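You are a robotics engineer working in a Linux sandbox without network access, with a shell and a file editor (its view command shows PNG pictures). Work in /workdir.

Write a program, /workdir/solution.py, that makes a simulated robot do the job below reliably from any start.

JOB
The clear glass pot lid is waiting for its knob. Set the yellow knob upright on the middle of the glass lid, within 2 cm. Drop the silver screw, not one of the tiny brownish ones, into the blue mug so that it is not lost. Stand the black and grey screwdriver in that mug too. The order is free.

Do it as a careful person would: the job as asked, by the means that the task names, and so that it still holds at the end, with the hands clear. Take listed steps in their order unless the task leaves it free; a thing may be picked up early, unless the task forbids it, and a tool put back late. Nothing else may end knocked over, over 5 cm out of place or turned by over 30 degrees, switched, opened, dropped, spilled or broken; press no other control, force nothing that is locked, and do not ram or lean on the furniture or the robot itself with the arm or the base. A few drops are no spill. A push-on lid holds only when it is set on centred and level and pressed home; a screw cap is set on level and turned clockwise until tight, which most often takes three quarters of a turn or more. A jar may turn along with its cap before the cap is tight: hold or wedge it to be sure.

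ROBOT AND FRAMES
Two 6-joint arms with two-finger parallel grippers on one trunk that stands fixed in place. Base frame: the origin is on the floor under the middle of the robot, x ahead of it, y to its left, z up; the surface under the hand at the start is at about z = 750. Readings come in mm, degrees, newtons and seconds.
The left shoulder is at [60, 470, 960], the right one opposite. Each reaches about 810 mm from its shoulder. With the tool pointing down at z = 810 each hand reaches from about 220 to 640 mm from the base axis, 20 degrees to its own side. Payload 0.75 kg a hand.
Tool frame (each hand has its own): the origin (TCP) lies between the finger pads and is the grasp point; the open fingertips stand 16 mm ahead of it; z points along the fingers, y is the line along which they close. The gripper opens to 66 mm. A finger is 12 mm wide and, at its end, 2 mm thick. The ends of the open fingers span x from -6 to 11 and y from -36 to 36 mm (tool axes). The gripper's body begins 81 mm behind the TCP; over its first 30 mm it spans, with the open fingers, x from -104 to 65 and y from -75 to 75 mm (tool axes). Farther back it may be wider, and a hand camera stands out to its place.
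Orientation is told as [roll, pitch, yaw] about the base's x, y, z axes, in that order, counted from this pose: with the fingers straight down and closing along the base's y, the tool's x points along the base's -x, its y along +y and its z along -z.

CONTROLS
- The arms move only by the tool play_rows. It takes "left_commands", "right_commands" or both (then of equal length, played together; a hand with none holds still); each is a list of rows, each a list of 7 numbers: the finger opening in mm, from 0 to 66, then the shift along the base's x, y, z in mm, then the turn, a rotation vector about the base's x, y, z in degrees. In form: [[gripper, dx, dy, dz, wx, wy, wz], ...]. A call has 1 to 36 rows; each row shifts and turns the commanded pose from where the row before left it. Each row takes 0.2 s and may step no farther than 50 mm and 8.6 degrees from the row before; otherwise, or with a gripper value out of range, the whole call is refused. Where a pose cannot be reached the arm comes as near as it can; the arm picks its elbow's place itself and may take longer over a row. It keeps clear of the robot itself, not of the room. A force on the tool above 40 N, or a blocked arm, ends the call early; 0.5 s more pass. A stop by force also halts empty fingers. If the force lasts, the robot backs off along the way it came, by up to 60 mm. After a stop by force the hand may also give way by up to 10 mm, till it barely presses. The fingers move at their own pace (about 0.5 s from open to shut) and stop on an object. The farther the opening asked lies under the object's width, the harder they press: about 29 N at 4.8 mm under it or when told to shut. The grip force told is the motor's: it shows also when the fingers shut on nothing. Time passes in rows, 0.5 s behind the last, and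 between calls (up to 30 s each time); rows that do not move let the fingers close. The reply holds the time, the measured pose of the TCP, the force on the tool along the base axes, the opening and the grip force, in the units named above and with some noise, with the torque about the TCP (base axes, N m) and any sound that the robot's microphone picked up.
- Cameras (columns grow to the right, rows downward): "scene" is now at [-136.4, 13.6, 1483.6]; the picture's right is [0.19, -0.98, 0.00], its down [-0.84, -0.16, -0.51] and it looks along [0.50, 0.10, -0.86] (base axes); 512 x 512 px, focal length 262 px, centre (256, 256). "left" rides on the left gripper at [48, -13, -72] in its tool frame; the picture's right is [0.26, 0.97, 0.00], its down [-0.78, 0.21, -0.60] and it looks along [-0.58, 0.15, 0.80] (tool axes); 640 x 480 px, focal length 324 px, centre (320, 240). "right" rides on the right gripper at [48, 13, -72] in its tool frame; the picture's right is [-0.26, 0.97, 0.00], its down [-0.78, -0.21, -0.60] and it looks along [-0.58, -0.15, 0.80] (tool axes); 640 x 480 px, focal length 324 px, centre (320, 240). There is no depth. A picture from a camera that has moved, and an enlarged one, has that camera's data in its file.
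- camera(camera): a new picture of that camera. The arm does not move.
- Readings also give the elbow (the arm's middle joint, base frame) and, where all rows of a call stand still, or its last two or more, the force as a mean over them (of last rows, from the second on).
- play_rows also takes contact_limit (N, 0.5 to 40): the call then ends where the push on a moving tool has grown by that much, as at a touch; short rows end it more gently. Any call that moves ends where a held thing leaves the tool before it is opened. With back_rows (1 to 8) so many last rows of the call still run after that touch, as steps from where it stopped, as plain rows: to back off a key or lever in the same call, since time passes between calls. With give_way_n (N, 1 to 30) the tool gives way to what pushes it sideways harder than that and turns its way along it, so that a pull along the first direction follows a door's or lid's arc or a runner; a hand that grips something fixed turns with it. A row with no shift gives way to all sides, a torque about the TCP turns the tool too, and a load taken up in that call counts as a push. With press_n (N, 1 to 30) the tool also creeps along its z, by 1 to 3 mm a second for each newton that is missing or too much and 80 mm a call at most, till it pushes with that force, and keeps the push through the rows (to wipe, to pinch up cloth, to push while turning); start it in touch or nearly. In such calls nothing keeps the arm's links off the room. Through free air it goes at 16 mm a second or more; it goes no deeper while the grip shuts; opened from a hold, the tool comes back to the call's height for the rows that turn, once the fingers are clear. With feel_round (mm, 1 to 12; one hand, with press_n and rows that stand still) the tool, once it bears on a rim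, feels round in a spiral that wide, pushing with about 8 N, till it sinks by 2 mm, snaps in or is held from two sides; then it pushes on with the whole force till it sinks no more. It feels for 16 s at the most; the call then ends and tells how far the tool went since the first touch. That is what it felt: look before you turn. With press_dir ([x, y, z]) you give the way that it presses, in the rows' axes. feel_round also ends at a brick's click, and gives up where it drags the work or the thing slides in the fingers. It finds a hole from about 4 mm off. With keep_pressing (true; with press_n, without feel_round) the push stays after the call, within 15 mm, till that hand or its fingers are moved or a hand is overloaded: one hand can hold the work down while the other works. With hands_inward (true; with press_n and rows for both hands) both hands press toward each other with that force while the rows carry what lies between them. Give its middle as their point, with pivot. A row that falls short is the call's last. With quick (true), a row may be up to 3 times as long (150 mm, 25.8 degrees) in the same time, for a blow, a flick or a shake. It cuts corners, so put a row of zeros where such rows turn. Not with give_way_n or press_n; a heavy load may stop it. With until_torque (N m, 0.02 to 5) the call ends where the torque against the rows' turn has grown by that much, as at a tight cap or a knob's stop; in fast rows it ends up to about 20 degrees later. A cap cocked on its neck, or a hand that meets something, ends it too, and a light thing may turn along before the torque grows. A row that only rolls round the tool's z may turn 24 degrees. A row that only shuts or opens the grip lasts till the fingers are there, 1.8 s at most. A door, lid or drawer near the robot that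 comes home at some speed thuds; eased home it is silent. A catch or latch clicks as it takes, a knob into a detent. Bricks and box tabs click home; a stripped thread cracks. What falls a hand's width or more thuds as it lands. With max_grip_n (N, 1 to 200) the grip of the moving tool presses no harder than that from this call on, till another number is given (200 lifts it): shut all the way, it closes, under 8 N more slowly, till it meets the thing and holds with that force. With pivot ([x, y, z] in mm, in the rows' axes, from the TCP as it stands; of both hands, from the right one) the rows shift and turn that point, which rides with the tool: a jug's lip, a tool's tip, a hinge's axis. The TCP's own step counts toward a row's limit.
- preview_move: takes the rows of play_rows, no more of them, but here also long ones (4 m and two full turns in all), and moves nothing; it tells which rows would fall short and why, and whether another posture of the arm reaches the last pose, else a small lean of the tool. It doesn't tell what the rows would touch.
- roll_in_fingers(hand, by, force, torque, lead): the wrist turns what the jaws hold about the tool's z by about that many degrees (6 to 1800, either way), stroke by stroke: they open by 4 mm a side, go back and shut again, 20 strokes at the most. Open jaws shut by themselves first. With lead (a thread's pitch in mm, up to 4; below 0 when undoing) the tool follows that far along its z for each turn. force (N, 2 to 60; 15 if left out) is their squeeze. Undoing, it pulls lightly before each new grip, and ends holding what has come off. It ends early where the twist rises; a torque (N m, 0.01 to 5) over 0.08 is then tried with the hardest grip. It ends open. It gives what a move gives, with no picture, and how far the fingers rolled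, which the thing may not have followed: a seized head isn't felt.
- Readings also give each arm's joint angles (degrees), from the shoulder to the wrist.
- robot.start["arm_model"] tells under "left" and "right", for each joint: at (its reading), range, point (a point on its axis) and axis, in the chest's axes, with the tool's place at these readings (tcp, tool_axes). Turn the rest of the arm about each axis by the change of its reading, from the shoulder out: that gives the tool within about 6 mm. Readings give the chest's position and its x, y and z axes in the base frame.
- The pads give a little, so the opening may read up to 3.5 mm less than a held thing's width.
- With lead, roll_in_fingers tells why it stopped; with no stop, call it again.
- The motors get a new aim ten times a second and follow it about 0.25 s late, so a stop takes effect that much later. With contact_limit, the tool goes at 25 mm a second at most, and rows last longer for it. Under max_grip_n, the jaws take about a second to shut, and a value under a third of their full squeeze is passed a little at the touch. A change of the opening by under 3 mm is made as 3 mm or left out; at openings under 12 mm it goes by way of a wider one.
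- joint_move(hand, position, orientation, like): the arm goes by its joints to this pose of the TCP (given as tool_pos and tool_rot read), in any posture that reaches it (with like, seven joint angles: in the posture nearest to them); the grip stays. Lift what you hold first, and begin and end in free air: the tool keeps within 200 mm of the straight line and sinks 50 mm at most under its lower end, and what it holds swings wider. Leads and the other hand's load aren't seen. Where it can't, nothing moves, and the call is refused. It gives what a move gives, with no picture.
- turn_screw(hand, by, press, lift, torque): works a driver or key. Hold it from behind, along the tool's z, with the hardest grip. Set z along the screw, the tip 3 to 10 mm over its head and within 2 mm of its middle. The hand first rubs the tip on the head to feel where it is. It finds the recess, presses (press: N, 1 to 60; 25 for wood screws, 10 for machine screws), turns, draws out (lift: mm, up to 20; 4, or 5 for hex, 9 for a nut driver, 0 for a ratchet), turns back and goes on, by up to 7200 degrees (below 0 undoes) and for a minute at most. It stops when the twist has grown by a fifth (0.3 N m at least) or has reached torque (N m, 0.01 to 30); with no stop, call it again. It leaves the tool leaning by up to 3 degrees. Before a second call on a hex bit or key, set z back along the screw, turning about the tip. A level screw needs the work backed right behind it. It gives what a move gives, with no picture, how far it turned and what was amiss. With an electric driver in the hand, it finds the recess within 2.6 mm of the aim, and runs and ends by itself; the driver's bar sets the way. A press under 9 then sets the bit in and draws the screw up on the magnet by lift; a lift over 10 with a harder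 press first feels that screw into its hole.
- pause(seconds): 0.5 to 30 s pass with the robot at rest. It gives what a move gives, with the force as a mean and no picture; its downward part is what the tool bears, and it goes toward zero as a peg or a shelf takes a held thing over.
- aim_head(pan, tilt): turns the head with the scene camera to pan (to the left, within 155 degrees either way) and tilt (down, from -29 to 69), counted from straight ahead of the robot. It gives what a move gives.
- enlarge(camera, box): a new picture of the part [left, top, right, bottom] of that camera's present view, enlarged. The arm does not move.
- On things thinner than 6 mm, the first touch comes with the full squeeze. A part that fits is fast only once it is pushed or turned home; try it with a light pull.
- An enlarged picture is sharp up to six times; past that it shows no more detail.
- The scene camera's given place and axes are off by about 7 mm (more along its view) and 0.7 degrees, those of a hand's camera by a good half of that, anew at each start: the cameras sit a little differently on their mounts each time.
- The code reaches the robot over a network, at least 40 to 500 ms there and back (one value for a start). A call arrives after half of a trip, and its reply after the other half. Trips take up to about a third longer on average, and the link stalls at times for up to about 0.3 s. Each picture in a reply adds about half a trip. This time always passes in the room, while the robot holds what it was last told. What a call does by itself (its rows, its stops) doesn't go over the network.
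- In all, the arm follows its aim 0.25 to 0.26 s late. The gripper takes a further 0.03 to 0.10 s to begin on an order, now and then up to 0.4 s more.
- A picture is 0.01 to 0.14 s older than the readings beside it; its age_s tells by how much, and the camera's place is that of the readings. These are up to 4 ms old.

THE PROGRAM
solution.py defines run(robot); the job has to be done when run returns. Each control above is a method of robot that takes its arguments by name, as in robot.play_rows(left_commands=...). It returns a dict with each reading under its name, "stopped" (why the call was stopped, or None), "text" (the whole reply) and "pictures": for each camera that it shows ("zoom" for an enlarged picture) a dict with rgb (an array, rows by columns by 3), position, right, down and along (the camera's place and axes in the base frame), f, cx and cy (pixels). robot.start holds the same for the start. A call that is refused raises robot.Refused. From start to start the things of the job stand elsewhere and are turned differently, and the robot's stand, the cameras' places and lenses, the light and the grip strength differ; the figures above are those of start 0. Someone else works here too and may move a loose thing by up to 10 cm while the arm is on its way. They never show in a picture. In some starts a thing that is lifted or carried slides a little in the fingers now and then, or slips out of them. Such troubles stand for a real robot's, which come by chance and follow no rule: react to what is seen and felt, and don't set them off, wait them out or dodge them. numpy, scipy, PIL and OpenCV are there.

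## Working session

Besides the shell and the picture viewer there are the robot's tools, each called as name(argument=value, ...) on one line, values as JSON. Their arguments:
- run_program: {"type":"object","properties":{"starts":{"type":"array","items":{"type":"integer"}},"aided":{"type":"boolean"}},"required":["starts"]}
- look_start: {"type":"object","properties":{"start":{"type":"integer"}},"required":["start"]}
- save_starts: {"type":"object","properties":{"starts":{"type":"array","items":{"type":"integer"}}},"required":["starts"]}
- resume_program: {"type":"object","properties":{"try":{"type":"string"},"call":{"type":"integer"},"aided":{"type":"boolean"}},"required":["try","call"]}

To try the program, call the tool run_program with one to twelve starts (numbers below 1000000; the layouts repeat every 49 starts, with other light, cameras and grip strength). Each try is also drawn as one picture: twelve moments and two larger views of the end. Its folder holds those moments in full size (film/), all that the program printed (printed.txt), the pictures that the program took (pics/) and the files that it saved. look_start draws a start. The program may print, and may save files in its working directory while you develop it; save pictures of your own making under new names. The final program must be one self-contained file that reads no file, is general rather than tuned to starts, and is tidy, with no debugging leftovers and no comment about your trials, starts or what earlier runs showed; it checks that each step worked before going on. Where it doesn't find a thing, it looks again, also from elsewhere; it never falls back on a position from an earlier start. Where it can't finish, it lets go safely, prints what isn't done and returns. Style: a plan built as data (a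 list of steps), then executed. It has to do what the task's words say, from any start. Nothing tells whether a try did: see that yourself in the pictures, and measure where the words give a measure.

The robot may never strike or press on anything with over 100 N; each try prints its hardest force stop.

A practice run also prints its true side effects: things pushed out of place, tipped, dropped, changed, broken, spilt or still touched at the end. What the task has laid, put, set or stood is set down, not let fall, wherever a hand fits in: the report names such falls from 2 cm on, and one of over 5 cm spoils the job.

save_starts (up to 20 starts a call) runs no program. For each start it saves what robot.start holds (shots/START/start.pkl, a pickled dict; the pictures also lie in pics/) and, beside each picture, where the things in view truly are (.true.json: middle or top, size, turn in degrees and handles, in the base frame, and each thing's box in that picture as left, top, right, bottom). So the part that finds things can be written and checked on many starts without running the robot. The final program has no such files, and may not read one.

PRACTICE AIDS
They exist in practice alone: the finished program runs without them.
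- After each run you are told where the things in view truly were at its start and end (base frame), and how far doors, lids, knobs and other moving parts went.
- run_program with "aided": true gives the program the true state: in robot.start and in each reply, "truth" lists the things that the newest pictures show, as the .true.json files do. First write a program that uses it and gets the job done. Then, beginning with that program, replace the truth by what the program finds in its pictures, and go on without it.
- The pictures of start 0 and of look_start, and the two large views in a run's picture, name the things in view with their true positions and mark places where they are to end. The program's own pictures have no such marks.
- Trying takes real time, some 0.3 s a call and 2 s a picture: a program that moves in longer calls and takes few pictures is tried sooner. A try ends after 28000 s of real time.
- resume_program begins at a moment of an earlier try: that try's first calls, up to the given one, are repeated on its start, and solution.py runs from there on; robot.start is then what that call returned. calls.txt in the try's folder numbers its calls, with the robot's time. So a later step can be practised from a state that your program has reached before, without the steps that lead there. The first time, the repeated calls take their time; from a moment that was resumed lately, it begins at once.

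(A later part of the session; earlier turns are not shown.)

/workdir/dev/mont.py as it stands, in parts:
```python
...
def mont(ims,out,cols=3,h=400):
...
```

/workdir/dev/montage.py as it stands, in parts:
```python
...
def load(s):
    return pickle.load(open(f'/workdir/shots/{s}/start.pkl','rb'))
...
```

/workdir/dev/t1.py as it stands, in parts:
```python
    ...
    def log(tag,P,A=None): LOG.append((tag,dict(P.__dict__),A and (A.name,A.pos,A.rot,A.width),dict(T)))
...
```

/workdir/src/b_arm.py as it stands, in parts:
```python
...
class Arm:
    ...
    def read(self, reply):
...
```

run_program(starts=[0,5,8,14,19,20,22,26], aided=true)

```text
start 0: the program ran to its end; ended at 86 s after 66 calls; force stops 0; side effects: none; picture: runs/010_start0/film.png
truly, at the start (base frame, mm): lid knob middle [293.0, 435.0, 762.0], turned 167.0 degrees; glass lid middle [431.0, 197.0, 761.0], turned -88.0 degrees; silver screw middle [352.0, -23.0, 757.0], turned -56.0 degrees; mug middle [389.0, -221.0, 797.0], turned 7.0 degrees; cross-head screwdriver middle [300.0, -102.0, 762.0], turned 0.0 degrees; round base cover middle [591.0, -8.0, 848.0], turned -90.0 degrees; black screw middle [591.0, -8.0, 844.0], turned -90.0 degrees; electric pot middle [560.0, -9.0, 802.0], turned -90.0 degrees; click pen middle [572.0, 480.0, 758.0], turned -104.0 degrees; lid latch middle [763.0, -159.0, 922.0], turned to -0.0 degrees (shut 0.0, open 60.0)
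truly, at the end (base frame, mm): lid knob middle [293.0, 435.0, 762.0], turned 167.0 degrees; glass lid middle [431.0, 197.0, 761.0], turned -88.0 degrees; mug middle [450.0, -199.0, 797.0], turned 2.0 degrees; cross-head screwdriver middle [300.0, -102.0, 762.0], turned 0.0 degrees; tiny screw middle [550.0, -290.0, 752.0], turned -15.0 degrees; microfibre cloth middle [546.0, -430.0, 772.0], its own corners [[576.0, -342.0, 753.0], [658.0, -510.0, 757.0], [516.0, -510.0, 759.0], [488.0, -350.0, 753.0]], 38% lying open; lid latch middle [763.0, -159.0, 922.0], turned to -0.0 degrees (shut 0.0, open 60.0); round base cover middle [591.0, -8.0, 848.0], turned -90.0 degrees; electric pot middle [560.0, -9.0, 802.0], turned -90.0 degrees; power bank middle [466.0, 580.0, 762.0], turned -85.0 degrees; power bank button middle [476.0, 637.0, 775.0], slid to -0.0 (shut 0.0, open 1.0); rice cooker middle [899.0, -158.0, 843.0], turned -86.0 degrees; rice cooker lid middle [895.0, -150.0, 947.0], turned to -0.0 degrees (shut 0.0, open 93.0); click pen middle [572.0, 480.0, 758.0], turned -104.0 degrees; pen button middle [588.0, 548.0, 758.0], slid to -0.0 (shut 0.0, open 5.0); small glass middle [904.0, -510.0, 786.0], turned -90.0 degrees
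truly, parts that move: lid latch turns from 0 (shut) to 60 (open) degrees: -0 at the start, -0 to -0 on the way, -0 at the end; power bank button slides from 0 (shut) to 1 (open) mm: -0 at the start, -0 to -0 on the way, -0 at the end; pen button slides from 0 (shut) to 5 (open) mm: -0 at the start, -0 to -0 on the way, -0 at the end; rice cooker lid turns from 0 (shut) to 93 (open) degrees: -0 at the start, -0 to -0 on the way, -0 at the end
{'name': 'silver screw', 'centre': [376.0, -41.0, 753.0], 'size': [8.0, 8.0, 15.0], 'yaw': 26.0, 'tilt': 79, 'foot_top_z': [746.0, 759.0]}

start 5: the program ran to its end; ended at 117 s after 67 calls; force stops 0; side effects: none; picture: runs/010_start5/film.png
truly, at the start (base frame, mm): lid knob middle [462.0, 374.0, 762.0], turned -34.0 degrees; glass lid middle [433.0, 156.0, 761.0], turned -95.0 degrees; silver screw middle [375.0, -17.0, 757.0], turned 55.0 degrees; mug middle [448.0, -236.0, 797.0], turned -12.0 degrees; cross-head screwdriver middle [350.0, -152.0, 762.0], turned 0.0 degrees; round base cover middle [641.0, -58.0, 848.0], turned -90.0 degrees; black screw middle [641.0, -58.0, 844.0], turned -90.0 degrees; electric pot middle [610.0, -59.0, 802.0], turned -90.0 degrees; pot switch middle [670.0, 23.0, 826.0], turned to -12.0 degrees (shut -12.0, open 12.0)
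truly, at the end (base frame, mm): lid knob middle [462.0, 374.0, 762.0], turned -34.0 degrees; glass lid middle [433.0, 156.0, 761.0], turned -95.0 degrees; mug middle [448.0, -236.0, 797.0], turned -12.0 degrees; cross-head screwdriver middle [350.0, -152.0, 762.0], turned 0.0 degrees; tiny screw middle [599.0, -340.0, 752.0], turned -15.0 degrees; tiny screw middle [702.0, -365.0, 752.0], turned -80.0 degrees; microfibre cloth middle [596.0, -480.0, 772.0], its own corners [[626.0, -392.0, 753.0], [708.0, -560.0, 757.0], [566.0, -561.0, 759.0], [538.0, -400.0, 753.0]], 38% lying open; steel nut socket middle [806.0, -400.0, 756.0], turned -70.0 degrees; lid latch middle [813.0, -209.0, 922.0], turned to -0.0 degrees (shut 0.0, open 60.0); round base cover middle [641.0, -58.0, 848.0], turned -90.0 degrees; electric pot middle [610.0, -59.0, 802.0], turned -90.0 degrees; power bank middle [516.0, 529.0, 762.0], turned -85.0 degrees; rice cooker middle [949.0, -208.0, 843.0], turned -86.0 degrees; rice cooker lid middle [945.0, -200.0, 947.0], turned to -0.0 degrees (shut 0.0, open 93.0); click pen middle [622.0, 430.0, 758.0], turned -104.0 degrees
truly, parts that move: pot switch turns from -12 (shut) to 12 (open) degrees: -12 at the start, -12 to -12 on the way, -12 at the end; power bank button slides from 0 (shut) to 1 (open) mm: -0 at the start, -0 to -0 on the way, -0 at the end; lid latch turns from 0 (shut) to 60 (open) degrees: -0 at the start, -0 to -0 on the way, -0 at the end; rice cooker lid turns from 0 (shut) to 93 (open) degrees: -0 at the start, -0 to -0 on the way, -0 at the end
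{'name': 'silver screw', 'centre': [379.0, -28.0, 753.0], 'size': [8.0, 8.0, 15.0], 'yaw': 85.0, 'tilt': 79, 'foot_top_z': [746.0, 760.0]}

start 8: the program ran to its end; ended at 85 s after 64 calls; force stops 0; side effects: none; picture: runs/010_start8/film.png
truly, at the start (base frame, mm): lid knob middle [416.0, 455.0, 762.0], turned -48.0 degrees; glass lid middle [561.0, 265.0, 761.0], turned -125.0 degrees; silver screw middle [348.0, 248.0, 757.0], turned 57.0 degrees; mug middle [469.0, -165.0, 797.0], turned 149.0 degrees; cross-head screwdriver middle [350.0, -52.0, 762.0], turned 0.0 degrees; round base cover middle [641.0, 42.0, 848.0], turned -90.0 degrees; electric pot middle [610.0, 41.0, 802.0], turned -90.0 degrees; pot switch middle [670.0, 123.0, 826.0], turned to -12.0 degrees (shut -12.0, open 12.0)
truly, at the end (base frame, mm): lid knob middle [416.0, 455.0, 762.0], turned -48.0 degrees; glass lid middle [561.0, 265.0, 761.0], turned -125.0 degrees; silver screw middle [338.0, 245.0, 753.0], turned 125.0 degrees; mug middle [469.0, -165.0, 797.0], turned 149.0 degrees; cross-head screwdriver middle [350.0, -52.0, 762.0], turned 0.0 degrees; tiny screw middle [600.0, -240.0, 752.0], turned -15.0 degrees; microfibre cloth middle [596.0, -380.0, 772.0], its own corners [[626.0, -292.0, 753.0], [708.0, -460.0, 757.0], [566.0, -460.0, 759.0], [538.0, -300.0, 753.0]], 38% lying open; lid latch middle [813.0, -109.0, 922.0], turned to -0.0 degrees (shut 0.0, open 60.0); round base cover middle [641.0, 42.0, 848.0], turned -90.0 degrees; electric pot middle [610.0, 41.0, 802.0], turned -90.0 degrees; rice cooker middle [949.0, -108.0, 843.0], turned -86.0 degrees; rice cooker lid middle [945.0, -100.0, 947.0], turned to -0.0 degrees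 (shut 0.0, open 93.0); power bank middle [516.0, 630.0, 762.0], turned -85.0 degrees; small glass middle [954.0, -460.0, 786.0], turned -90.0 degrees; click pen middle [622.0, 530.0, 758.0], turned -104.0 degrees
truly, parts that move: pot switch turns from -12 (shut) to 12 (open) degrees: -12 at the start, -12 to -12 on the way, -12 at the end; pen button slides from 0 (shut) to 5 (open) mm: -0 at the start, -0 to -0 on the way, -0 at the end; lid latch turns from 0 (shut) to 60 (open) degrees: -0 at the start, -0 to -0 on the way, -0 at the end; rice cooker lid turns from 0 (shut) to 93 (open) degrees: -0 at the start, -0 to -0 on the way, -0 at the end
{'name': 'silver screw', 'centre': [338.0, 245.0, 753.0], 'size': [8.0, 8.0, 15.0], 'yaw': 125.0, 'tilt': 79, 'foot_top_z': [746.0, 760.0]}

start 14: the program ran to its end; ended at 104 s after 69 calls; force stops 0; side effects: none; picture: runs/010_start14/film.png
truly, at the start (base frame, mm): lid knob middle [217.0, 359.0, 762.0], turned -51.0 degrees; glass lid middle [518.0, 210.0, 761.0], turned 160.0 degrees; silver screw middle [392.0, 150.0, 757.0], turned -14.0 degrees; mug middle [443.0, -189.0, 797.0], turned 25.0 degrees; cross-head screwdriver middle [300.0, -102.0, 762.0], turned 0.0 degrees; round base cover middle [591.0, -8.0, 848.0], turned -90.0 degrees; electric pot middle [560.0, -9.0, 802.0], turned -90.0 degrees; pot switch middle [620.0, 73.0, 826.0], turned to -12.0 degrees (shut -12.0, open 12.0)
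truly, at the end (base frame, mm): lid knob middle [217.0, 359.0, 762.0], turned -51.0 degrees; glass lid middle [518.0, 210.0, 761.0], turned 160.0 degrees; silver screw middle [387.0, 142.0, 753.0], turned -24.0 degrees; mug middle [443.0, -189.0, 797.0], turned 25.0 degrees; cross-head screwdriver middle [300.0, -102.0, 762.0], turned 0.0 degrees; tiny screw middle [549.0, -290.0, 752.0], turned -15.0 degrees; tiny screw middle [652.0, -315.0, 752.0], turned -80.0 degrees; microfibre cloth middle [546.0, -430.0, 772.0], its own corners [[576.0, -342.0, 753.0], [658.0, -510.0, 757.0], [516.0, -511.0, 759.0], [488.0, -350.0, 753.0]], 38% lying open; lid latch middle [763.0, -159.0, 922.0], turned to -0.0 degrees (shut 0.0, open 60.0); round base cover middle [591.0, -8.0, 848.0], turned -90.0 degrees; electric pot middle [560.0, -9.0, 802.0], turned -90.0 degrees; power bank middle [466.0, 579.0, 762.0], turned -85.0 degrees; rice cooker middle [899.0, -158.0, 843.0], turned -86.0 degrees; rice cooker lid middle [895.0, -150.0, 947.0], turned to -0.0 degrees (shut 0.0, open 93.0); click pen middle [572.0, 480.0, 758.0], turned -104.0 degrees; small glass middle [904.0, -510.0, 786.0], turned -90.0 degrees
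truly, parts that move: pot switch turns from -12 (shut) to 12 (open) degrees: -12 at the start, -12 to -12 on the way, -12 at the end; power bank button slides from 0 (shut) to 1 (open) mm: -0 at the start, -0 to -0 on the way, -0 at the end; pen button slides from 0 (shut) to 5 (open) mm: -0 at the start, -0 to -0 on the way, -0 at the end; lid latch turns from 0 (shut) to 60 (open) degrees: -0 at the start, -0 to -0 on the way, -0 at the end; rice cooker lid turns from 0 (shut) to 93 (open) degrees: -0 at the start, -0 to -0 on the way, -0 at the end
{'name': 'silver screw', 'centre': [387.0, 142.0, 753.0], 'size': [8.0, 8.0, 15.0], 'yaw': -24.0, 'tilt': 79, 'foot_top_z': [746.0, 760.0]}

start 19: the program ran to its end; ended at 100 s after 64 calls; force stops 0; side effects: none; picture: runs/010_start19/film.png
truly, at the start (base frame, mm): lid knob middle [391.0, 382.0, 762.0], turned -132.0 degrees; glass lid middle [612.0, 138.0, 761.0], turned 85.0 degrees; silver screw middle [407.0, 114.0, 757.0], turned 22.0 degrees; mug middle [462.0, -227.0, 797.0], turned -104.0 degrees; cross-head screwdriver middle [350.0, -152.0, 762.0], turned 0.0 degrees; round base cover middle [641.0, -58.0, 848.0], turned -90.0 degrees; pot switch middle [670.0, 23.0, 826.0], turned to -12.0 degrees (shut -12.0, open 12.0); electric pot middle [610.0, -59.0, 802.0], turned -90.0 degrees
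truly, at the end (base frame, mm): lid knob middle [391.0, 382.0, 762.0], turned -132.0 degrees; glass lid middle [612.0, 138.0, 761.0], turned 85.0 degrees; silver screw middle [400.0, 108.0, 753.0], turned -13.0 degrees; mug middle [462.0, -227.0, 797.0], turned -104.0 degrees; cross-head screwdriver middle [350.0, -152.0, 762.0], turned 0.0 degrees; tiny screw middle [600.0, -340.0, 752.0], turned -15.0 degrees; tiny screw middle [702.0, -365.0, 752.0], turned -80.0 degrees; microfibre cloth middle [596.0, -480.0, 772.0], its own corners [[626.0, -392.0, 753.0], [708.0, -560.0, 757.0], [566.0, -560.0, 759.0], [538.0, -400.0, 753.0]], 38% lying open; steel nut socket middle [807.0, -400.0, 756.0], turned -70.0 degrees; lid latch middle [813.0, -209.0, 922.0], turned to -0.0 degrees (shut 0.0, open 60.0); round base cover middle [641.0, -58.0, 848.0], turned -90.0 degrees; electric pot middle [610.0, -59.0, 802.0], turned -90.0 degrees; power bank middle [516.0, 530.0, 762.0], turned -85.0 degrees; rice cooker middle [949.0, -208.0, 843.0], turned -86.0 degrees; rice cooker lid middle [945.0, -200.0, 947.0], turned to -0.0 degrees (shut 0.0, open 93.0); small glass middle [954.0, -560.0, 786.0], turned -90.0 degrees
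truly, parts that move: pot switch turns from -12 (shut) to 12 (open) degrees: -12 at the start, -12 to -12 on the way, -12 at the end; power bank button slides from 0 (shut) to 1 (open) mm: -0 at the start, -0 to -0 on the way, -0 at the end; lid latch turns from 0 (shut) to 60 (open) degrees: -0 at the start, -0 to -0 on the way, -0 at the end; rice cooker lid turns from 0 (shut) to 93 (open) degrees: -0 at the start, -0 to -0 on the way, -0 at the end
{'name': 'silver screw', 'centre': [400.0, 108.0, 753.0], 'size': [8.0, 8.0, 15.0], 'yaw': -13.0, 'tilt': 79, 'foot_top_z': [746.0, 759.0]}

start 20: the program ran to its end; ended at 92 s after 66 calls; force stops 0; side effects: none; picture: runs/010_start20/film.png
truly, at the start (base frame, mm): lid knob middle [380.0, 315.0, 762.0], turned 164.0 degrees; glass lid middle [528.0, 125.0, 761.0], turned -179.0 degrees; silver screw middle [397.0, -82.0, 757.0], turned -99.0 degrees; mug middle [460.0, -158.0, 797.0], turned -90.0 degrees; cross-head screwdriver middle [350.0, -152.0, 762.0], turned 0.0 degrees; round base cover middle [641.0, -58.0, 848.0], turned -90.0 degrees; pot switch middle [670.0, 23.0, 826.0], turned to -12.0 degrees (shut -12.0, open 12.0); electric pot middle [610.0, -59.0, 802.0], turned -90.0 degrees
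truly, at the end (base frame, mm): lid knob middle [380.0, 315.0, 762.0], turned 164.0 degrees; glass lid middle [528.0, 125.0, 761.0], turned -179.0 degrees; mug middle [473.0, -165.0, 797.0], turned -92.0 degrees; cross-head screwdriver middle [350.0, -152.0, 762.0], turned 0.0 degrees; tiny screw middle [600.0, -340.0, 752.0], turned -15.0 degrees; tiny screw middle [702.0, -365.0, 752.0], turned -80.0 degrees; microfibre cloth middle [596.0, -480.0, 772.0], its own corners [[626.0, -392.0, 753.0], [708.0, -560.0, 757.0], [566.0, -560.0, 759.0], [538.0, -400.0, 753.0]], 38% lying open; lid latch middle [813.0, -209.0, 922.0], turned to -0.0 degrees (shut 0.0, open 60.0); round base cover middle [641.0, -58.0, 848.0], turned -90.0 degrees; electric pot middle [610.0, -59.0, 802.0], turned -90.0 degrees; power bank middle [516.0, 530.0, 762.0], turned -85.0 degrees; rice cooker middle [949.0, -208.0, 843.0], turned -86.0 degrees; rice cooker lid middle [945.0, -200.0, 947.0], turned to -0.0 degrees (shut 0.0, open 93.0); small glass middle [954.0, -560.0, 786.0], turned -90.0 degrees; click pen middle [622.0, 430.0, 758.0], turned -104.0 degrees
truly, parts that move: pot switch turns from -12 (shut) to 12 (open) degrees: -12 at the start, -12 to -12 on the way, -12 at the end; power bank button slides from 0 (shut) to 1 (open) mm: -0 at the start, -0 to -0 on the way, -0 at the end; lid latch turns from 0 (shut) to 60 (open) degrees: -0 at the start, -0 to -0 on the way, -0 at the end; rice cooker lid turns from 0 (shut) to 93 (open) degrees: -0 at the start, -0 to -0 on the way, -0 at the end
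{'name': 'silver screw', 'centre': [413.0, -94.0, 757.0], 'size': [8.0, 8.0, 15.0], 'yaw': -157.0, 'tilt': 180, 'foot_top_z': [750.0, 765.0]}

start 22: the program ran to its end; ended at 88 s after 64 calls; force stops 0; side effects: none; picture: runs/010_start22/film.png
truly, at the start (base frame, mm): lid knob middle [434.0, 387.0, 762.0], turned -101.0 degrees; glass lid middle [490.0, 232.0, 761.0], turned 34.0 degrees; silver screw middle [361.0, 162.0, 757.0], turned -135.0 degrees; mug middle [442.0, -228.0, 797.0], turned -63.0 degrees; cross-head screwdriver middle [350.0, -102.0, 762.0], turned 0.0 degrees; round base cover middle [641.0, -8.0, 848.0], turned -90.0 degrees; electric pot middle [610.0, -9.0, 802.0], turned -90.0 degrees
truly, at the end (base frame, mm): lid knob middle [434.0, 387.0, 762.0], turned -101.0 degrees; glass lid middle [490.0, 232.0, 761.0], turned 34.0 degrees; silver screw middle [356.0, 155.0, 753.0], turned 175.0 degrees; mug middle [442.0, -228.0, 797.0], turned -63.0 degrees; cross-head screwdriver middle [350.0, -102.0, 762.0], turned 0.0 degrees; tiny screw middle [599.0, -290.0, 752.0], turned -15.0 degrees; microfibre cloth middle [596.0, -430.0, 772.0], its own corners [[626.0, -342.0, 753.0], [708.0, -510.0, 757.0], [566.0, -511.0, 759.0], [538.0, -350.0, 753.0]], 38% lying open; lid latch middle [813.0, -159.0, 922.0], turned to -0.0 degrees (shut 0.0, open 60.0); round base cover middle [641.0, -8.0, 848.0], turned -90.0 degrees; electric pot middle [610.0, -9.0, 802.0], turned -90.0 degrees; power bank middle [516.0, 579.0, 762.0], turned -85.0 degrees; rice cooker middle [949.0, -158.0, 843.0], turned -86.0 degrees; rice cooker lid middle [945.0, -150.0, 947.0], turned to -0.0 degrees (shut 0.0, open 93.0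); small glass middle [954.0, -510.0, 786.0], turned -90.0 degrees; click pen middle [622.0, 480.0, 758.0], turned -104.0 degrees
truly, parts that move: power bank button slides from 0 (shut) to 1 (open) mm: -0 at the start, -0 to -0 on the way, -0 at the end; lid latch turns from 0 (shut) to 60 (open) degrees: -0 at the start, -0 to -0 on the way, -0 at the end; rice cooker lid turns from 0 (shut) to 93 (open) degrees: -0 at the start, -0 to -0 on the way, -0 at the end
{'name': 'silver screw', 'centre': [356.0, 155.0, 753.0], 'size': [8.0, 8.0, 15.0], 'yaw': 175.0, 'tilt': 79, 'foot_top_z': [746.0, 759.0]}

start 26: the program ran to its end; ended at 82 s after 64 calls; force stops 0; side effects: none; picture: runs/010_start26/film.png
truly, at the start (base frame, mm): lid knob middle [466.0, 413.0, 762.0], turned 77.0 degrees; glass lid middle [580.0, 229.0, 761.0], turned 1.0 degrees; silver screw middle [504.0, 39.0, 757.0], turned -74.0 degrees; mug middle [484.0, -190.0, 797.0], turned -91.0 degrees; cross-head screwdriver middle [400.0, -102.0, 762.0], turned 0.0 degrees
truly, at the end (base frame, mm): lid knob middle [466.0, 413.0, 762.0], turned 77.0 degrees; glass lid middle [580.0, 229.0, 761.0], turned 1.0 degrees; silver screw middle [492.0, 28.0, 753.0], turned -54.0 degrees; mug middle [484.0, -190.0, 797.0], turned -91.0 degrees; cross-head screwdriver middle [400.0, -102.0, 762.0], turned 0.0 degrees; tiny screw middle [649.0, -290.0, 752.0], turned -15.0 degrees; tiny screw middle [752.0, -315.0, 752.0], turned -80.0 degrees; microfibre cloth middle [646.0, -430.0, 772.0], its own corners [[676.0, -342.0, 753.0], [758.0, -510.0, 757.0], [616.0, -511.0, 759.0], [588.0, -350.0, 753.0]], 38% lying open; steel nut socket middle [856.0, -350.0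, 756.0], turned -70.0 degrees; lid latch middle [863.0, -159.0, 922.0], turned to -0.0 degrees (shut 0.0, open 60.0); round base cover middle [691.0, -8.0, 848.0], turned -90.0 degrees; electric pot middle [660.0, -9.0, 802.0], turned -90.0 degrees; rice cooker middle [999.0, -158.0, 843.0], turned -86.0 degrees; rice cooker lid middle [995.0, -150.0, 947.0], turned to -0.0 degrees (shut 0.0, open 93.0); power bank middle [566.0, 579.0, 762.0], turned -85.0 degrees; small glass middle [1004.0, -510.0, 786.0], turned -90.0 degrees
truly, parts that move: power bank button slides from 0 (shut) to 1 (open) mm: -0 at the start, -0 to -0 on the way, -0 at the end; pot switch turns from -12 (shut) to 12 (open) degrees: -12 at the start, -12 to -12 on the way, -12 at the end; lid latch turns from 0 (shut) to 60 (open) degrees: -0 at the start, -0 to -0 on the way, -0 at the end; cook lever slides from 0 (shut) to 12 (open) mm: -0 at the start, -0 to -0 on the way, -0 at the end; rice cooker lid turns from 0 (shut) to 93 (open) degrees: -0 at the start, -0 to -0 on the way, -0 at the end
{'name': 'silver screw', 'centre': [492.0, 28.0, 753.0], 'size': [8.0, 8.0, 15.0], 'yaw': -54.0, 'tilt': 79, 'foot_top_z': [746.0, 760.0]}
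```

```bash
cd /workdir && ls . src dev runs view | head -120 && cat src/a_base.py src/b_arm.py src/c_pics.py
```

```text
.:
dev
pics
runs
shots
solution.py
src
start0
view

dev:
a0.txt
a8.txt
align.py
fr.py
kin.py
mont.py
montage.py
ortho.py
t1.py

runs:
002_start1
004_start0
005_start0
005_start8
006_start8
007_start3
008_start13
008_start3
009_start17
010_start0
010_start14
010_start19
010_start20
010_start22
010_start26
010_start5
010_start8

src:
a_base.py
b_arm.py
c_pics.py

view:
a.png
b.png
m0.png
m12.png
m24.png
"""Put the knob on the glass lid, and the silver screw and the screwdriver into the mug.

The head camera surveys the bench, the hand cameras guide the last centimetres, and heights are
found by touch. Lengths are in mm and angles in degrees, in the base frame unless said otherwise.
"""
from dataclasses import dataclass, field

import cv2
import numpy as np
from scipy.optimize import least_squares
from scipy.spatial.transform import Rotation

TABLE = 750.0
UP = np.array([0.0, 0.0, 1.0])
FINGERS_DOWN = np.diag([-1.0, 1.0, -1.0])
TIP = 16.0
WIDE = 66.0


class Trouble(Exception):
    """A step did not work; the plan decides whether to try it again."""


# ---------------------------------------------------------------- geometry

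def turn(vector):
    return Rotation.from_rotvec(vector, degrees=True).as_matrix()


def turn_vector(matrix):
    return Rotation.from_matrix(matrix).as_rotvec(degrees=True)


def heading(angle):
    return np.array([np.cos(np.radians(angle)), np.sin(np.radians(angle)), 0.0])


def bearing(vector):
    return np.degrees(np.arctan2(vector[1], vector[0]))


def at_height(point, z):
    return np.array([point[0], point[1], z], float)


def flat_distance(a, b):
    return float(np.hypot(a[0] - b[0], a[1] - b[1]))


def tool_frame(yaw, lean=0.0, toward=None):
    """Fingers down and turned by yaw, then leant so that they point toward a bearing."""
    axis = heading((yaw if toward is None else toward) - 90)
    return turn(lean * axis) @ turn(yaw * UP) @ FINGERS_DOWN


# ---------------------------------------------------------------- arms

class Chain:
    """Kinematics of one arm, from the model that the robot gives at the start."""

    MOVING = [0, 1, 3, 4, 5, 6]
    MIN_ELBOW = 30.0

    def __init__(self, start, name):
        model = start["arm_model"][name]
        chest = np.array(start["chest position"])
        self.home = np.array(model["at"])[self.MOVING]
        self.points = np.array(model["point"])[self.MOVING] + chest
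        self.axes = np.array(model["axis"])[self.MOVING]
        self.axes /= np.linalg.norm(self.axes, axis=1, keepdims=True)
        self.low, self.high = np.array(model["range"])[self.MOVING].T + [[4.0], [-4.0]]
        self.low[2] = self.MIN_ELBOW
        self.tcp = np.array(model["tcp"]) + chest
        self.frame = Rotation.from_matrix(np.array(model["tool_axes"]).T).as_matrix()
        self.shoulder = self.points[1]

    def links(self, joints):
        """The tool's pose, and each joint's axis and a point on it."""
        rot, shift, axes, points = np.eye(3), np.zeros(3), [], []
        for axis, point, step in zip(self.axes, self.points, turn(self.axes * (joints - self.home)[:, None])):
            axes.append(rot @ axis)
            points.append(rot @ point + shift)
            shift = shift + rot @ (point - step @ point)
            rot = rot @ step
        return rot @ self.tcp + shift, rot @ self.frame, np.array(axes), np.array(points)

    def pose(self, joints):
        return self.links(joints)[:2]

    def solve(self, pos, rot, seed):
        """The joint angles near the seed that give this pose, or None."""
        joints = np.array(seed, float)
        for _ in range(40):
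            p, r, axes, points = self.links(joints)
            error = np.r_[pos - p, 3 * turn_vector(rot @ r.T)]
            if np.abs(error).max() < 0.03:
                return joints
            jac = np.vstack([np.radians(np.cross(axes, p - points)).T, 3 * axes.T])
            step = np.linalg.solve(jac.T @ jac + 1e-3 * np.eye(6), jac.T @ error)
            joints += step * min(1.0, 25 / np.abs(step).max())
        return None

    def posture(self, pos, rot):
        """Elbow-up joint angles within the limits for this pose, or None."""
        wrist = pos - rot[:, 2] * np.linalg.norm(self.tcp - self.points[4])
        if np.linalg.norm(wrist - self.shoulder) > 600:
            return None
        azimuth = bearing(wrist - self.shoulder)
        seed = np.array([azimuth * self.axes[0, 2], 15, 90, 0, 70, 0])
        twist = turn_vector(self.pose(seed)[1].T @ rot)[2]
        seed[5] = twist * np.sign(self.axes[5] @ self.frame[:, 2])
        joints = self.solve(pos, rot, seed)
        if joints is None:
            return None
        joints = (joints + 180) % 360 - 180
        return joints if self.allows(joints) else None

    def allows(self, joints):
        return bool(np.all(joints > self.low) and np.all(joints < self.high))


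class Arm:
    """One arm. Its joints are soft, so every command leads each joint by its friction and sag."""

    FRICTION = np.array([0.16, 1.1, 0.3, 0.12, 0.12, 0.25])

    def __init__(self, robot, name):
        self.robot, self.name = robot, name
        self.chain = Chain(robot.start, name)
        self.lead = {1: self.FRICTION.copy(), -1: -self.FRICTION}
        self.aim = None
        self.grip = WIDE
        self.read(robot.start)

    def read(self, reply):
        self.pos = np.array(reply[self.name + "_tool_pos"])
        angles = reply[self.name + "_tool_rot"]
        self.rot = Rotation.from_euler("xyz", angles, degrees=True).as_matrix() @ FINGERS_DOWN
        self.force = np.array(reply[self.name + "_force"])
        self.width = reply[self.name + "_width"]
        read = np.array(reply[self.name + "_joint angles"])[Chain.MOVING]
        fine = self.chain.solve(self.pos, self.rot, read)
        self.joints = fine if fine is not None and np.abs(fine - read).max() < 0.5 else read

    def command_for(self, joints, way):
        """The pose to command so that joints moving this way (-1 to 1 each) stop at these angles."""
        reach = flat_distance(self.chain.pose(joints)[0], self.chain.shoulder)
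        sag = np.array([0, -0.0026 * reach, -0.4, 0, 0, 0])
        lead = (self.lead[1] * (1 + way) + self.lead[-1] * (1 - way)) / 2
        return self.chain.pose(joints + sag + lead)

    def anchor(self):
        """Make the commanded pose known; it is unknown at the start and after a stop."""
        pos, rot = self.command_for(self.joints, np.zeros(6))
        angles = Rotation.from_matrix(rot @ FINGERS_DOWN).as_euler("xyz", degrees=True)
        self.read(self.robot.joint_move(hand=self.name, position=pos.tolist(), orientation=angles.tolist(),
                                        like=np.insert(self.joints, 2, 0).tolist()))
        self.aim = pos, rot

    def play(self, poses, **options):
        """Command these poses in turn."""
        rows, (pos, rot) = [], self.aim
        for next_pos, next_rot in poses:
            shift, spin = next_pos - pos, turn_vector(next_rot @ rot.T)
            parts = int(max(np.linalg.norm(shift) / 49, np.linalg.norm(spin) / 8.4)) + 1
            rows += [np.r_[self.grip, shift / parts, spin / parts].tolist()] * parts
            pos, rot = next_pos, next_rot
        self.aim = None
        for first in range(0, len(rows), 36):
            reply = self.robot.play_rows(**{self.name + "_commands": rows[first:first + 36]}, **options)
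            self.read(reply)
            if reply["stopped"]:
                raise Trouble(f"the {self.name} arm was stopped: {reply['stopped']}")
        self.aim = pos, rot

    def follow(self, track, learn=True):
        """Move along a track of joint angles, and ease off at its end so that nothing creeps."""
        if self.aim is None:
            self.anchor()
        poses, way, before = [], np.zeros(6), self.joints
        for joints in track:
            moved = np.abs(joints - before) > 0.04
            way = np.where(moved, np.sign(joints - before), way)
            before = np.where(moved, joints, before)
            poses.append(self.command_for(joints, way))
        self.play(poses + [poses[-1], self.command_for(track[-1], np.zeros(6))])
        if learn:
            miss = np.clip(track[-1] - self.joints, -0.6, 0.6)
            for sign in (1, -1):
                self.lead[sign] += miss * np.where(way == sign, 0.45, 0.3) * (way != 0)

    def line(self, pos, rot, pace):
        """The joint track of a straight move that starts and ends softly."""
        shift, spin = pos - self.pos, turn_vector(rot @ self.rot.T)
        count = int(1.5 * max(np.linalg.norm(shift) / pace, np.linalg.norm(spin) / 7)) + 1
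        track, joints = [], self.joints
        for part in (1 - np.cos(np.linspace(0, np.pi, count + 1)[1:])) / 2:
            joints = self.chain.solve(self.pos + part * shift, turn(part * spin) @ self.rot, joints)
            if joints is None:
                raise Trouble(f"the {self.name} arm cannot follow a line to {pos.round()}")
            track.append(joints)
        return track

    def go(self, pos, rot=None, pace=30.0, within=None):
        """Move straight to a pose; with `within`, correct until the TCP is that near to it."""
        rot = self.rot if rot is None else rot
        for _ in range(6):
            self.follow(self.line(pos, rot, pace))
            if within is None or np.linalg.norm(self.pos - pos) < within:
                break

    def set_grip(self, opening, **options):
        if self.aim is None:
            self.anchor()
        self.grip = float(opening)
        self.play([self.aim] * 3, **options)

# ---------------------------------------------------------------- pictures

@dataclass
class Picture:
    """An image with its pinhole camera; `axes` holds right, down and along as rows."""

    rgb: np.ndarray
    position: np.ndarray
    axes: np.ndarray
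    focal: float
    centre: np.ndarray

    @classmethod
    def of(cls, shot):
        axes = np.array([shot["right"], shot["down"], shot["along"]])
        return cls(shot["rgb"], np.array(shot["position"]), axes, shot["f"], np.array([shot["cx"], shot["cy"]]))

    def project(self, points):
        local = (np.asarray(points) - self.position) @ self.axes.T
        return self.centre + self.focal * local[..., :2] / np.maximum(local[..., 2:], 1e-3)

    def on_level(self, pixels, z):
        flat = (np.asarray(pixels, float) - self.centre) / self.focal
        rays = flat @ self.axes[:2] + self.axes[2]
        return self.position + rays * (z - self.position[2]) / rays[..., 2:]

    def sample(self, points, image=None):
        """The image's values at a 2-D array of points in space; black where they are out of view."""
        pixels = (self.project(points) - 0.5).astype(np.float32)
        return cv2.remap(self.rgb if image is None else image, pixels, None, cv2.INTER_LINEAR)
```

```bash
cd /workdir && cat dev/t1.py dev/mont.py dev/montage.py dev/ortho.py; ls runs/010_start0 runs/010_start0/pics | head -100
```

```text
import pickle
def enlarged(robot,camera,base,corners,focal):
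    px=base.project(corners); h,w=base.rgb.shape[:2]
    lo=np.clip(px.min(0),0,[w,h]); hi=np.clip(px.max(0),0,[w,h])
    side=int(max(w/6+1,round(w*base.focal/focal)))
    n=np.maximum(1,np.ceil((hi-lo)/side)).astype(int)
    o=np.clip(np.round((lo+hi-n*side)/2),0,[w,h]-n*side).astype(int)
    tiles=[[robot.enlarge(camera=camera,box=[int(o[0]+i*side),int(o[1]+j*side),int(o[0]+(i+1)*side),int(o[1]+(j+1)*side)])['pictures']['zoom'] for i in range(n[0])] for j in range(n[1])]
    P=Picture.of(tiles[0][0]); P.rgb=np.vstack([np.hstack([t['rgb'] for t in row]) for row in tiles]); return P
def run(robot):
    LOG=[]
    def log(tag,P,A=None): LOG.append((tag,dict(P.__dict__),A and (A.name,A.pos,A.rot,A.width),dict(T)))
    T={t['name']:t for t in robot.start['truth']}
    L,R=Arm(robot,'left'),Arm(robot,'right')
    def park(A): 
        A.go(at_height(A.pos,max(960,A.pos[2]))); A.go(np.array([250,480 if A is L else -480,1000.]),tool_frame(0),pace=45)
    park(L); park(R)
    robot.aim_head(pan=5,tilt=52)
    def cam(c):
        r=robot.camera(camera=c); T.update({t['name']:t for t in r['truth']}); return Picture.of(r['pictures'][c])
    base=cam('scene'); log('scene',base)
    log('survey',enlarged(robot,'scene',base,[[x,y,750] for x in(200,760) for y in(-380,560)],1150))
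    def looks(A,name,P,yaw,zs,g,zoom=False):
        for lean in (0,10,20,30):
            F=tool_frame(yaw,lean)
            if all(A.chain.posture(at_height(P,z),F) is not None for z in zs+[960]): break
        else: return
        A.grip=g
        A.go(at_height(A.pos,960)); A.go(at_height(P,960),F,pace=45)
        for z in zs:
            A.go(at_height(P,z),F); p=cam(A.name); log(name,p,A)
            if zoom:
                u=np.clip(p.project(at_height(P,757)),60,400)
                r=robot.enlarge(camera=A.name,box=[int(u[0]-60),int(u[1]-60),int(u[0]+60),int(u[1]+60)]); T.update({t['name']:t for t in r['truth']}); log(name+'z',Picture.of(r['pictures']['zoom']),A)
        return F
    az=lambda A,P: bearing(np.array(P)-A.chain.shoulder)
    c=lambda n: np.array(T[n]['centre'])
    looks(L,'knob',c('lid knob'),az(L,c('lid knob')),[860,805],66)
    if 'silver screw' in T:
        s=c('silver screw'); A=L if s[1]>0 else R
        if A is R: park(L)
        F=looks(A,'screw',s,az(A,s),[860,800],66 if A is R else 30,True)
        if F is not None:
            A.grip=0; A.go(at_height(s,800)+F[:,1]*25,F); A.go(at_height(s,774)+F[:,1]*25,F,within=2); A.go(at_height(s,774),F,pace=6)
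            A.grip=30; A.go(at_height(s,820),F); cam(A.name); s=c('silver screw'); print(T['silver screw'])
            looks(A,'lying',s,az(A,s),[860,800],30,True)
    park(L); park(R)
    base=cam('scene'); s=c('silver screw') if 'silver screw' in T else np.array([400,100,750.]); log('survey2',enlarged(robot,'scene',base,[s],1150))
    looks(R,'driver',c('cross-head screwdriver')+[0,20,0],90,[870,820],66)
    m=c('mug')-19*heading(T['mug']['yaw'])
    looks(R,'mug',m,az(R,m),[930,885],4)
    t=c('cross-head screwdriver')+[249,-188,0]
    if flat_distance(t,m)>130: looks(R,'tiny',t,az(R,t),[880],30,True)
    pickle.dump(LOG,open('log.pkl','wb'))
import sys, cv2, numpy as np
def mont(ims,out,cols=3,h=400):
    o=[]
    for im in ims:
        if isinstance(im,str):
            n=im.split('/')[-1][:-4]; im=cv2.imread(im)
        else: n=''
        im=cv2.resize(im,(int(im.shape[1]*h/im.shape[0]),h),interpolation=cv2.INTER_AREA)
        cv2.putText(im,n,(4,16),0,0.5,(0,255,255),1); o.append(im)
    rows=[np.hstack(o[i:i+cols]) for i in range(0,len(o),cols)]
    W=max(r.shape[1] for r in rows)
    cv2.imwrite(out,np.vstack([np.pad(r,((0,0),(0,W-r.shape[1]),(0,0))) for r in rows]))
if __name__=='__main__':
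    mont(sys.argv[4:],sys.argv[1],int(sys.argv[2]),int(sys.argv[3]))
import pickle, json, numpy as np, cv2, sys
def load(s):
    return pickle.load(open(f'/workdir/shots/{s}/start.pkl','rb'))
def truth(s):
    T={}
    for c in ['scene','left','right']:
        for t in json.load(open(f'/workdir/shots/{s}/pics/000_{c}.true.json'))['things']:
            T.setdefault(t['name'],t)
    return T
if __name__=='__main__':
    for k in range(0,35,12):
        ims=[]
        for s in range(k,k+12):
            if s>34: ims.append(np.zeros((330,512,3),np.uint8)); continue
            im=load(s)['pictures']['scene']['rgb'][20:350].copy()
            cv2.putText(im,str(s),(5,25),0,0.8,(255,0,0),2)
            ims.append(im)
        m=np.vstack([np.hstack(ims[i:i+3]) for i in range(0,12,3)])
        cv2.imwrite(f'view/m{k}.png',m[...,::-1])
    for s in range(35):
        T=truth(s); d=load(s)
        print(s, d['head pan, tilt'], d['left_tool_pos'], d['right_tool_pos'], d['pictures']['scene']['position'], d['pictures']['scene']['f'], d['pictures']['left']['f'])
        for n in ['lid knob','glass lid','silver screw','mug','cross-head screwdriver','electric pot']:
            t=T.get(n)
            print('    ',n, t and (t['centre'],t['size'],t['yaw'],t['tilt'],t['foot_top_z']))
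        print('    ',[n for n in T if n not in ['lid knob','glass lid','silver screw','mug','cross-head screwdriver','electric pot']])
import sys,pickle,cv2,numpy as np
sys.path.insert(0,'/workdir/dev')
from kin import *
X0,X1,Y0,Y1=180,720,-400,560
def grid(res=1.0):
    xs=np.arange(X1,X0,-res); ys=np.arange(Y1,Y0,-res)
    X,Y=np.meshgrid(xs,ys,indexing='ij'); return np.dstack([X,Y,np.full_like(X,750.)])
def warp(p,G):
    uv=proj(p,G).astype(np.float32); h,w=p['rgb'].shape[:2]
    z=(G-p['position'])@p['along']
    ok=(uv[...,0]>1)&(uv[...,0]<w-2)&(uv[...,1]>1)&(uv[...,1]<h-2)&(z>0)
    return cv2.remap(p['rgb'],uv[...,0]-.5,uv[...,1]-.5,cv2.INTER_LINEAR),ok
def mosaic(L):
    G=grid(); M=np.zeros(G.shape,np.uint8)
    for t,_,r in L:
        if t=='tile':
            im,ok=warp(r['pictures']['zoom'],G); M[ok]=im[ok]
    return M
if __name__=='__main__':
    o=[]
    for s in (0,8):
        L=pickle.load(open(f'/workdir/runs/005_start{s}/log.pkl','rb'))
        o.append(mosaic(L))
    cv2.imwrite('/workdir/view/a.png',np.vstack(o)[...,::-1])
    for s in (0,):
        L=pickle.load(open(f'/workdir/runs/005_start{s}/log.pkl','rb'))
        K={h:Kin(L[0][2],h) for h in ('left','right')}
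        prev={}
        np.set_printoptions(precision=2,suppress=True,linewidth=200)
        for t,c,r in L:
            if c:
                h,(p,R)=c; q=np.array(r[h+'_joint angles'])[K[h].k]; qc=K[h].ik(p,R,q)
                print(t,h,'dp',np.array(r[h+'_tool_pos'])-p,'q-qc',q-qc,'moved',q-prev.get(h,q),'F',r[h+'_force']); prev[h]=q
runs/010_start0:
calls.txt
film
film.png
log.pkl
pics
printed.txt
solution.py

runs/010_start0/pics:
000_left.json
000_left.png
000_right.json
000_right.png
000_scene.json
000_scene.png
010_scene.json
010_scene.png
011_zoom.json
011_zoom.png
012_zoom.json
012_zoom.png
013_zoom.json
013_zoom.png
014_zoom.json
014_zoom.png
015_zoom.json
015_zoom.png
016_zoom.json
016_zoom.png
021_left.json
021_left.png
023_left.json
023_left.png
031_right.json
031_right.png
032_zoom.json
032_zoom.png
034_right.json
034_right.png
035_zoom.json
035_zoom.png
042_right.json
042_right.png
047_right.json
047_right.png
048_zoom.json
048_zoom.png
050_right.json
050_right.png
051_zoom.json
051_zoom.png
057_scene.json
057_scene.png
058_zoom.json
058_zoom.png
063_right.json
063_right.png
065_right.json
065_right.png
070_right.json
070_right.png
073_right.json
073_right.png
078_right.json
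078_right.png
079_zoom.json
079_zoom.png
```

```bash
cd /workdir && cat > dev/lg.py <<'E'
import sys,pickle,glob,numpy as np,cv2
sys.path.insert(0,'/workdir/dev')
from mont import mont
def build(*names):
    src=''.join(open(f'/workdir/src/{n}').read() for n in names)
    import types
    m=types.ModuleType('sol'); sys.modules['sol']=m; exec(compile(src,'sol','exec'),m.__dict__); return m
def logs(pattern='010_*'):
    for d in sorted(glob.glob('/workdir/runs/'+pattern)):
        try: yield d.split('/')[-1],pickle.load(open(d+'/log.pkl','rb'))
        except FileNotFoundError: pass
E
python3 - <<'E'
import sys; sys.path.insert(0,'/workdir/dev')
from lg import *
for n,L in logs():
    print(n,[(t,P['rgb'].shape[:2]) for t,P,A,T in L if t in('survey',)],[t for t,P,A,T in L])
n,L=next(logs('010_start0'))
mont([P['rgb'][...,::-1] for t,P,A,T in L if t not in('scene','survey')],'/workdir/view/a.png',4,360)
cv2.imwrite('/workdir/view/b.png',L[1][1]['rgb'][...,::-1])
E
```

```text
010_start0 [('survey', (1024, 1536))] ['scene', 'survey', 'knob', 'knob', 'screw', 'screwz', 'screw', 'screwz', 'lying', 'lyingz', 'lying', 'lyingz', 'survey2', 'driver', 'driver', 'mug', 'mug', 'tiny', 'tinyz']
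010_start14 [('survey', (1024, 1536))] ['scene', 'survey', 'knob', 'knob', 'screw', 'screwz', 'screw', 'screwz', 'lying', 'lyingz', 'lying', 'lyingz', 'survey2', 'driver', 'driver', 'mug', 'mug', 'tiny', 'tinyz']
010_start19 [('survey', (1024, 1536))] ['scene', 'survey', 'knob', 'knob', 'screw', 'screwz', 'screw', 'screwz', 'lying', 'lyingz', 'lying', 'lyingz', 'survey2', 'driver', 'driver', 'mug', 'mug', 'tiny', 'tinyz']
010_start20 [('survey', (1024, 1536))] ['scene', 'survey', 'knob', 'knob', 'screw', 'screwz', 'screw', 'screwz', 'lying', 'lyingz', 'lying', 'lyingz', 'survey2', 'driver', 'driver', 'mug', 'mug', 'tiny', 'tinyz']
010_start22 [('survey', (1024, 1536))] ['scene', 'survey', 'knob', 'knob', 'screw', 'screwz', 'screw', 'screwz', 'lying', 'lyingz', 'lying', 'lyingz', 'survey2', 'driver', 'driver', 'mug', 'mug', 'tiny', 'tinyz']
010_start26 [('survey', (1024, 1536))] ['scene', 'survey', 'knob', 'knob', 'screw', 'screwz', 'screw', 'screwz', 'lying', 'lyingz', 'lying', 'lyingz', 'survey2', 'driver', 'driver', 'mug', 'mug', 'tiny', 'tinyz']
010_start5 [('survey', (1024, 1536))] ['scene', 'survey', 'knob', 'knob', 'screw', 'screwz', 'screw', 'screwz', 'lying', 'lyingz', 'lying', 'lyingz', 'survey2', 'driver', 'driver', 'mug', 'mug', 'tiny', 'tinyz']
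010_start8 [('survey', (1024, 1536))] ['scene', 'survey', 'knob', 'knob', 'screw', 'screwz', 'screw', 'screwz', 'lying', 'lyingz', 'lying', 'lyingz', 'survey2', 'driver', 'driver', 'mug', 'mug', 'tiny', 'tinyz']
```

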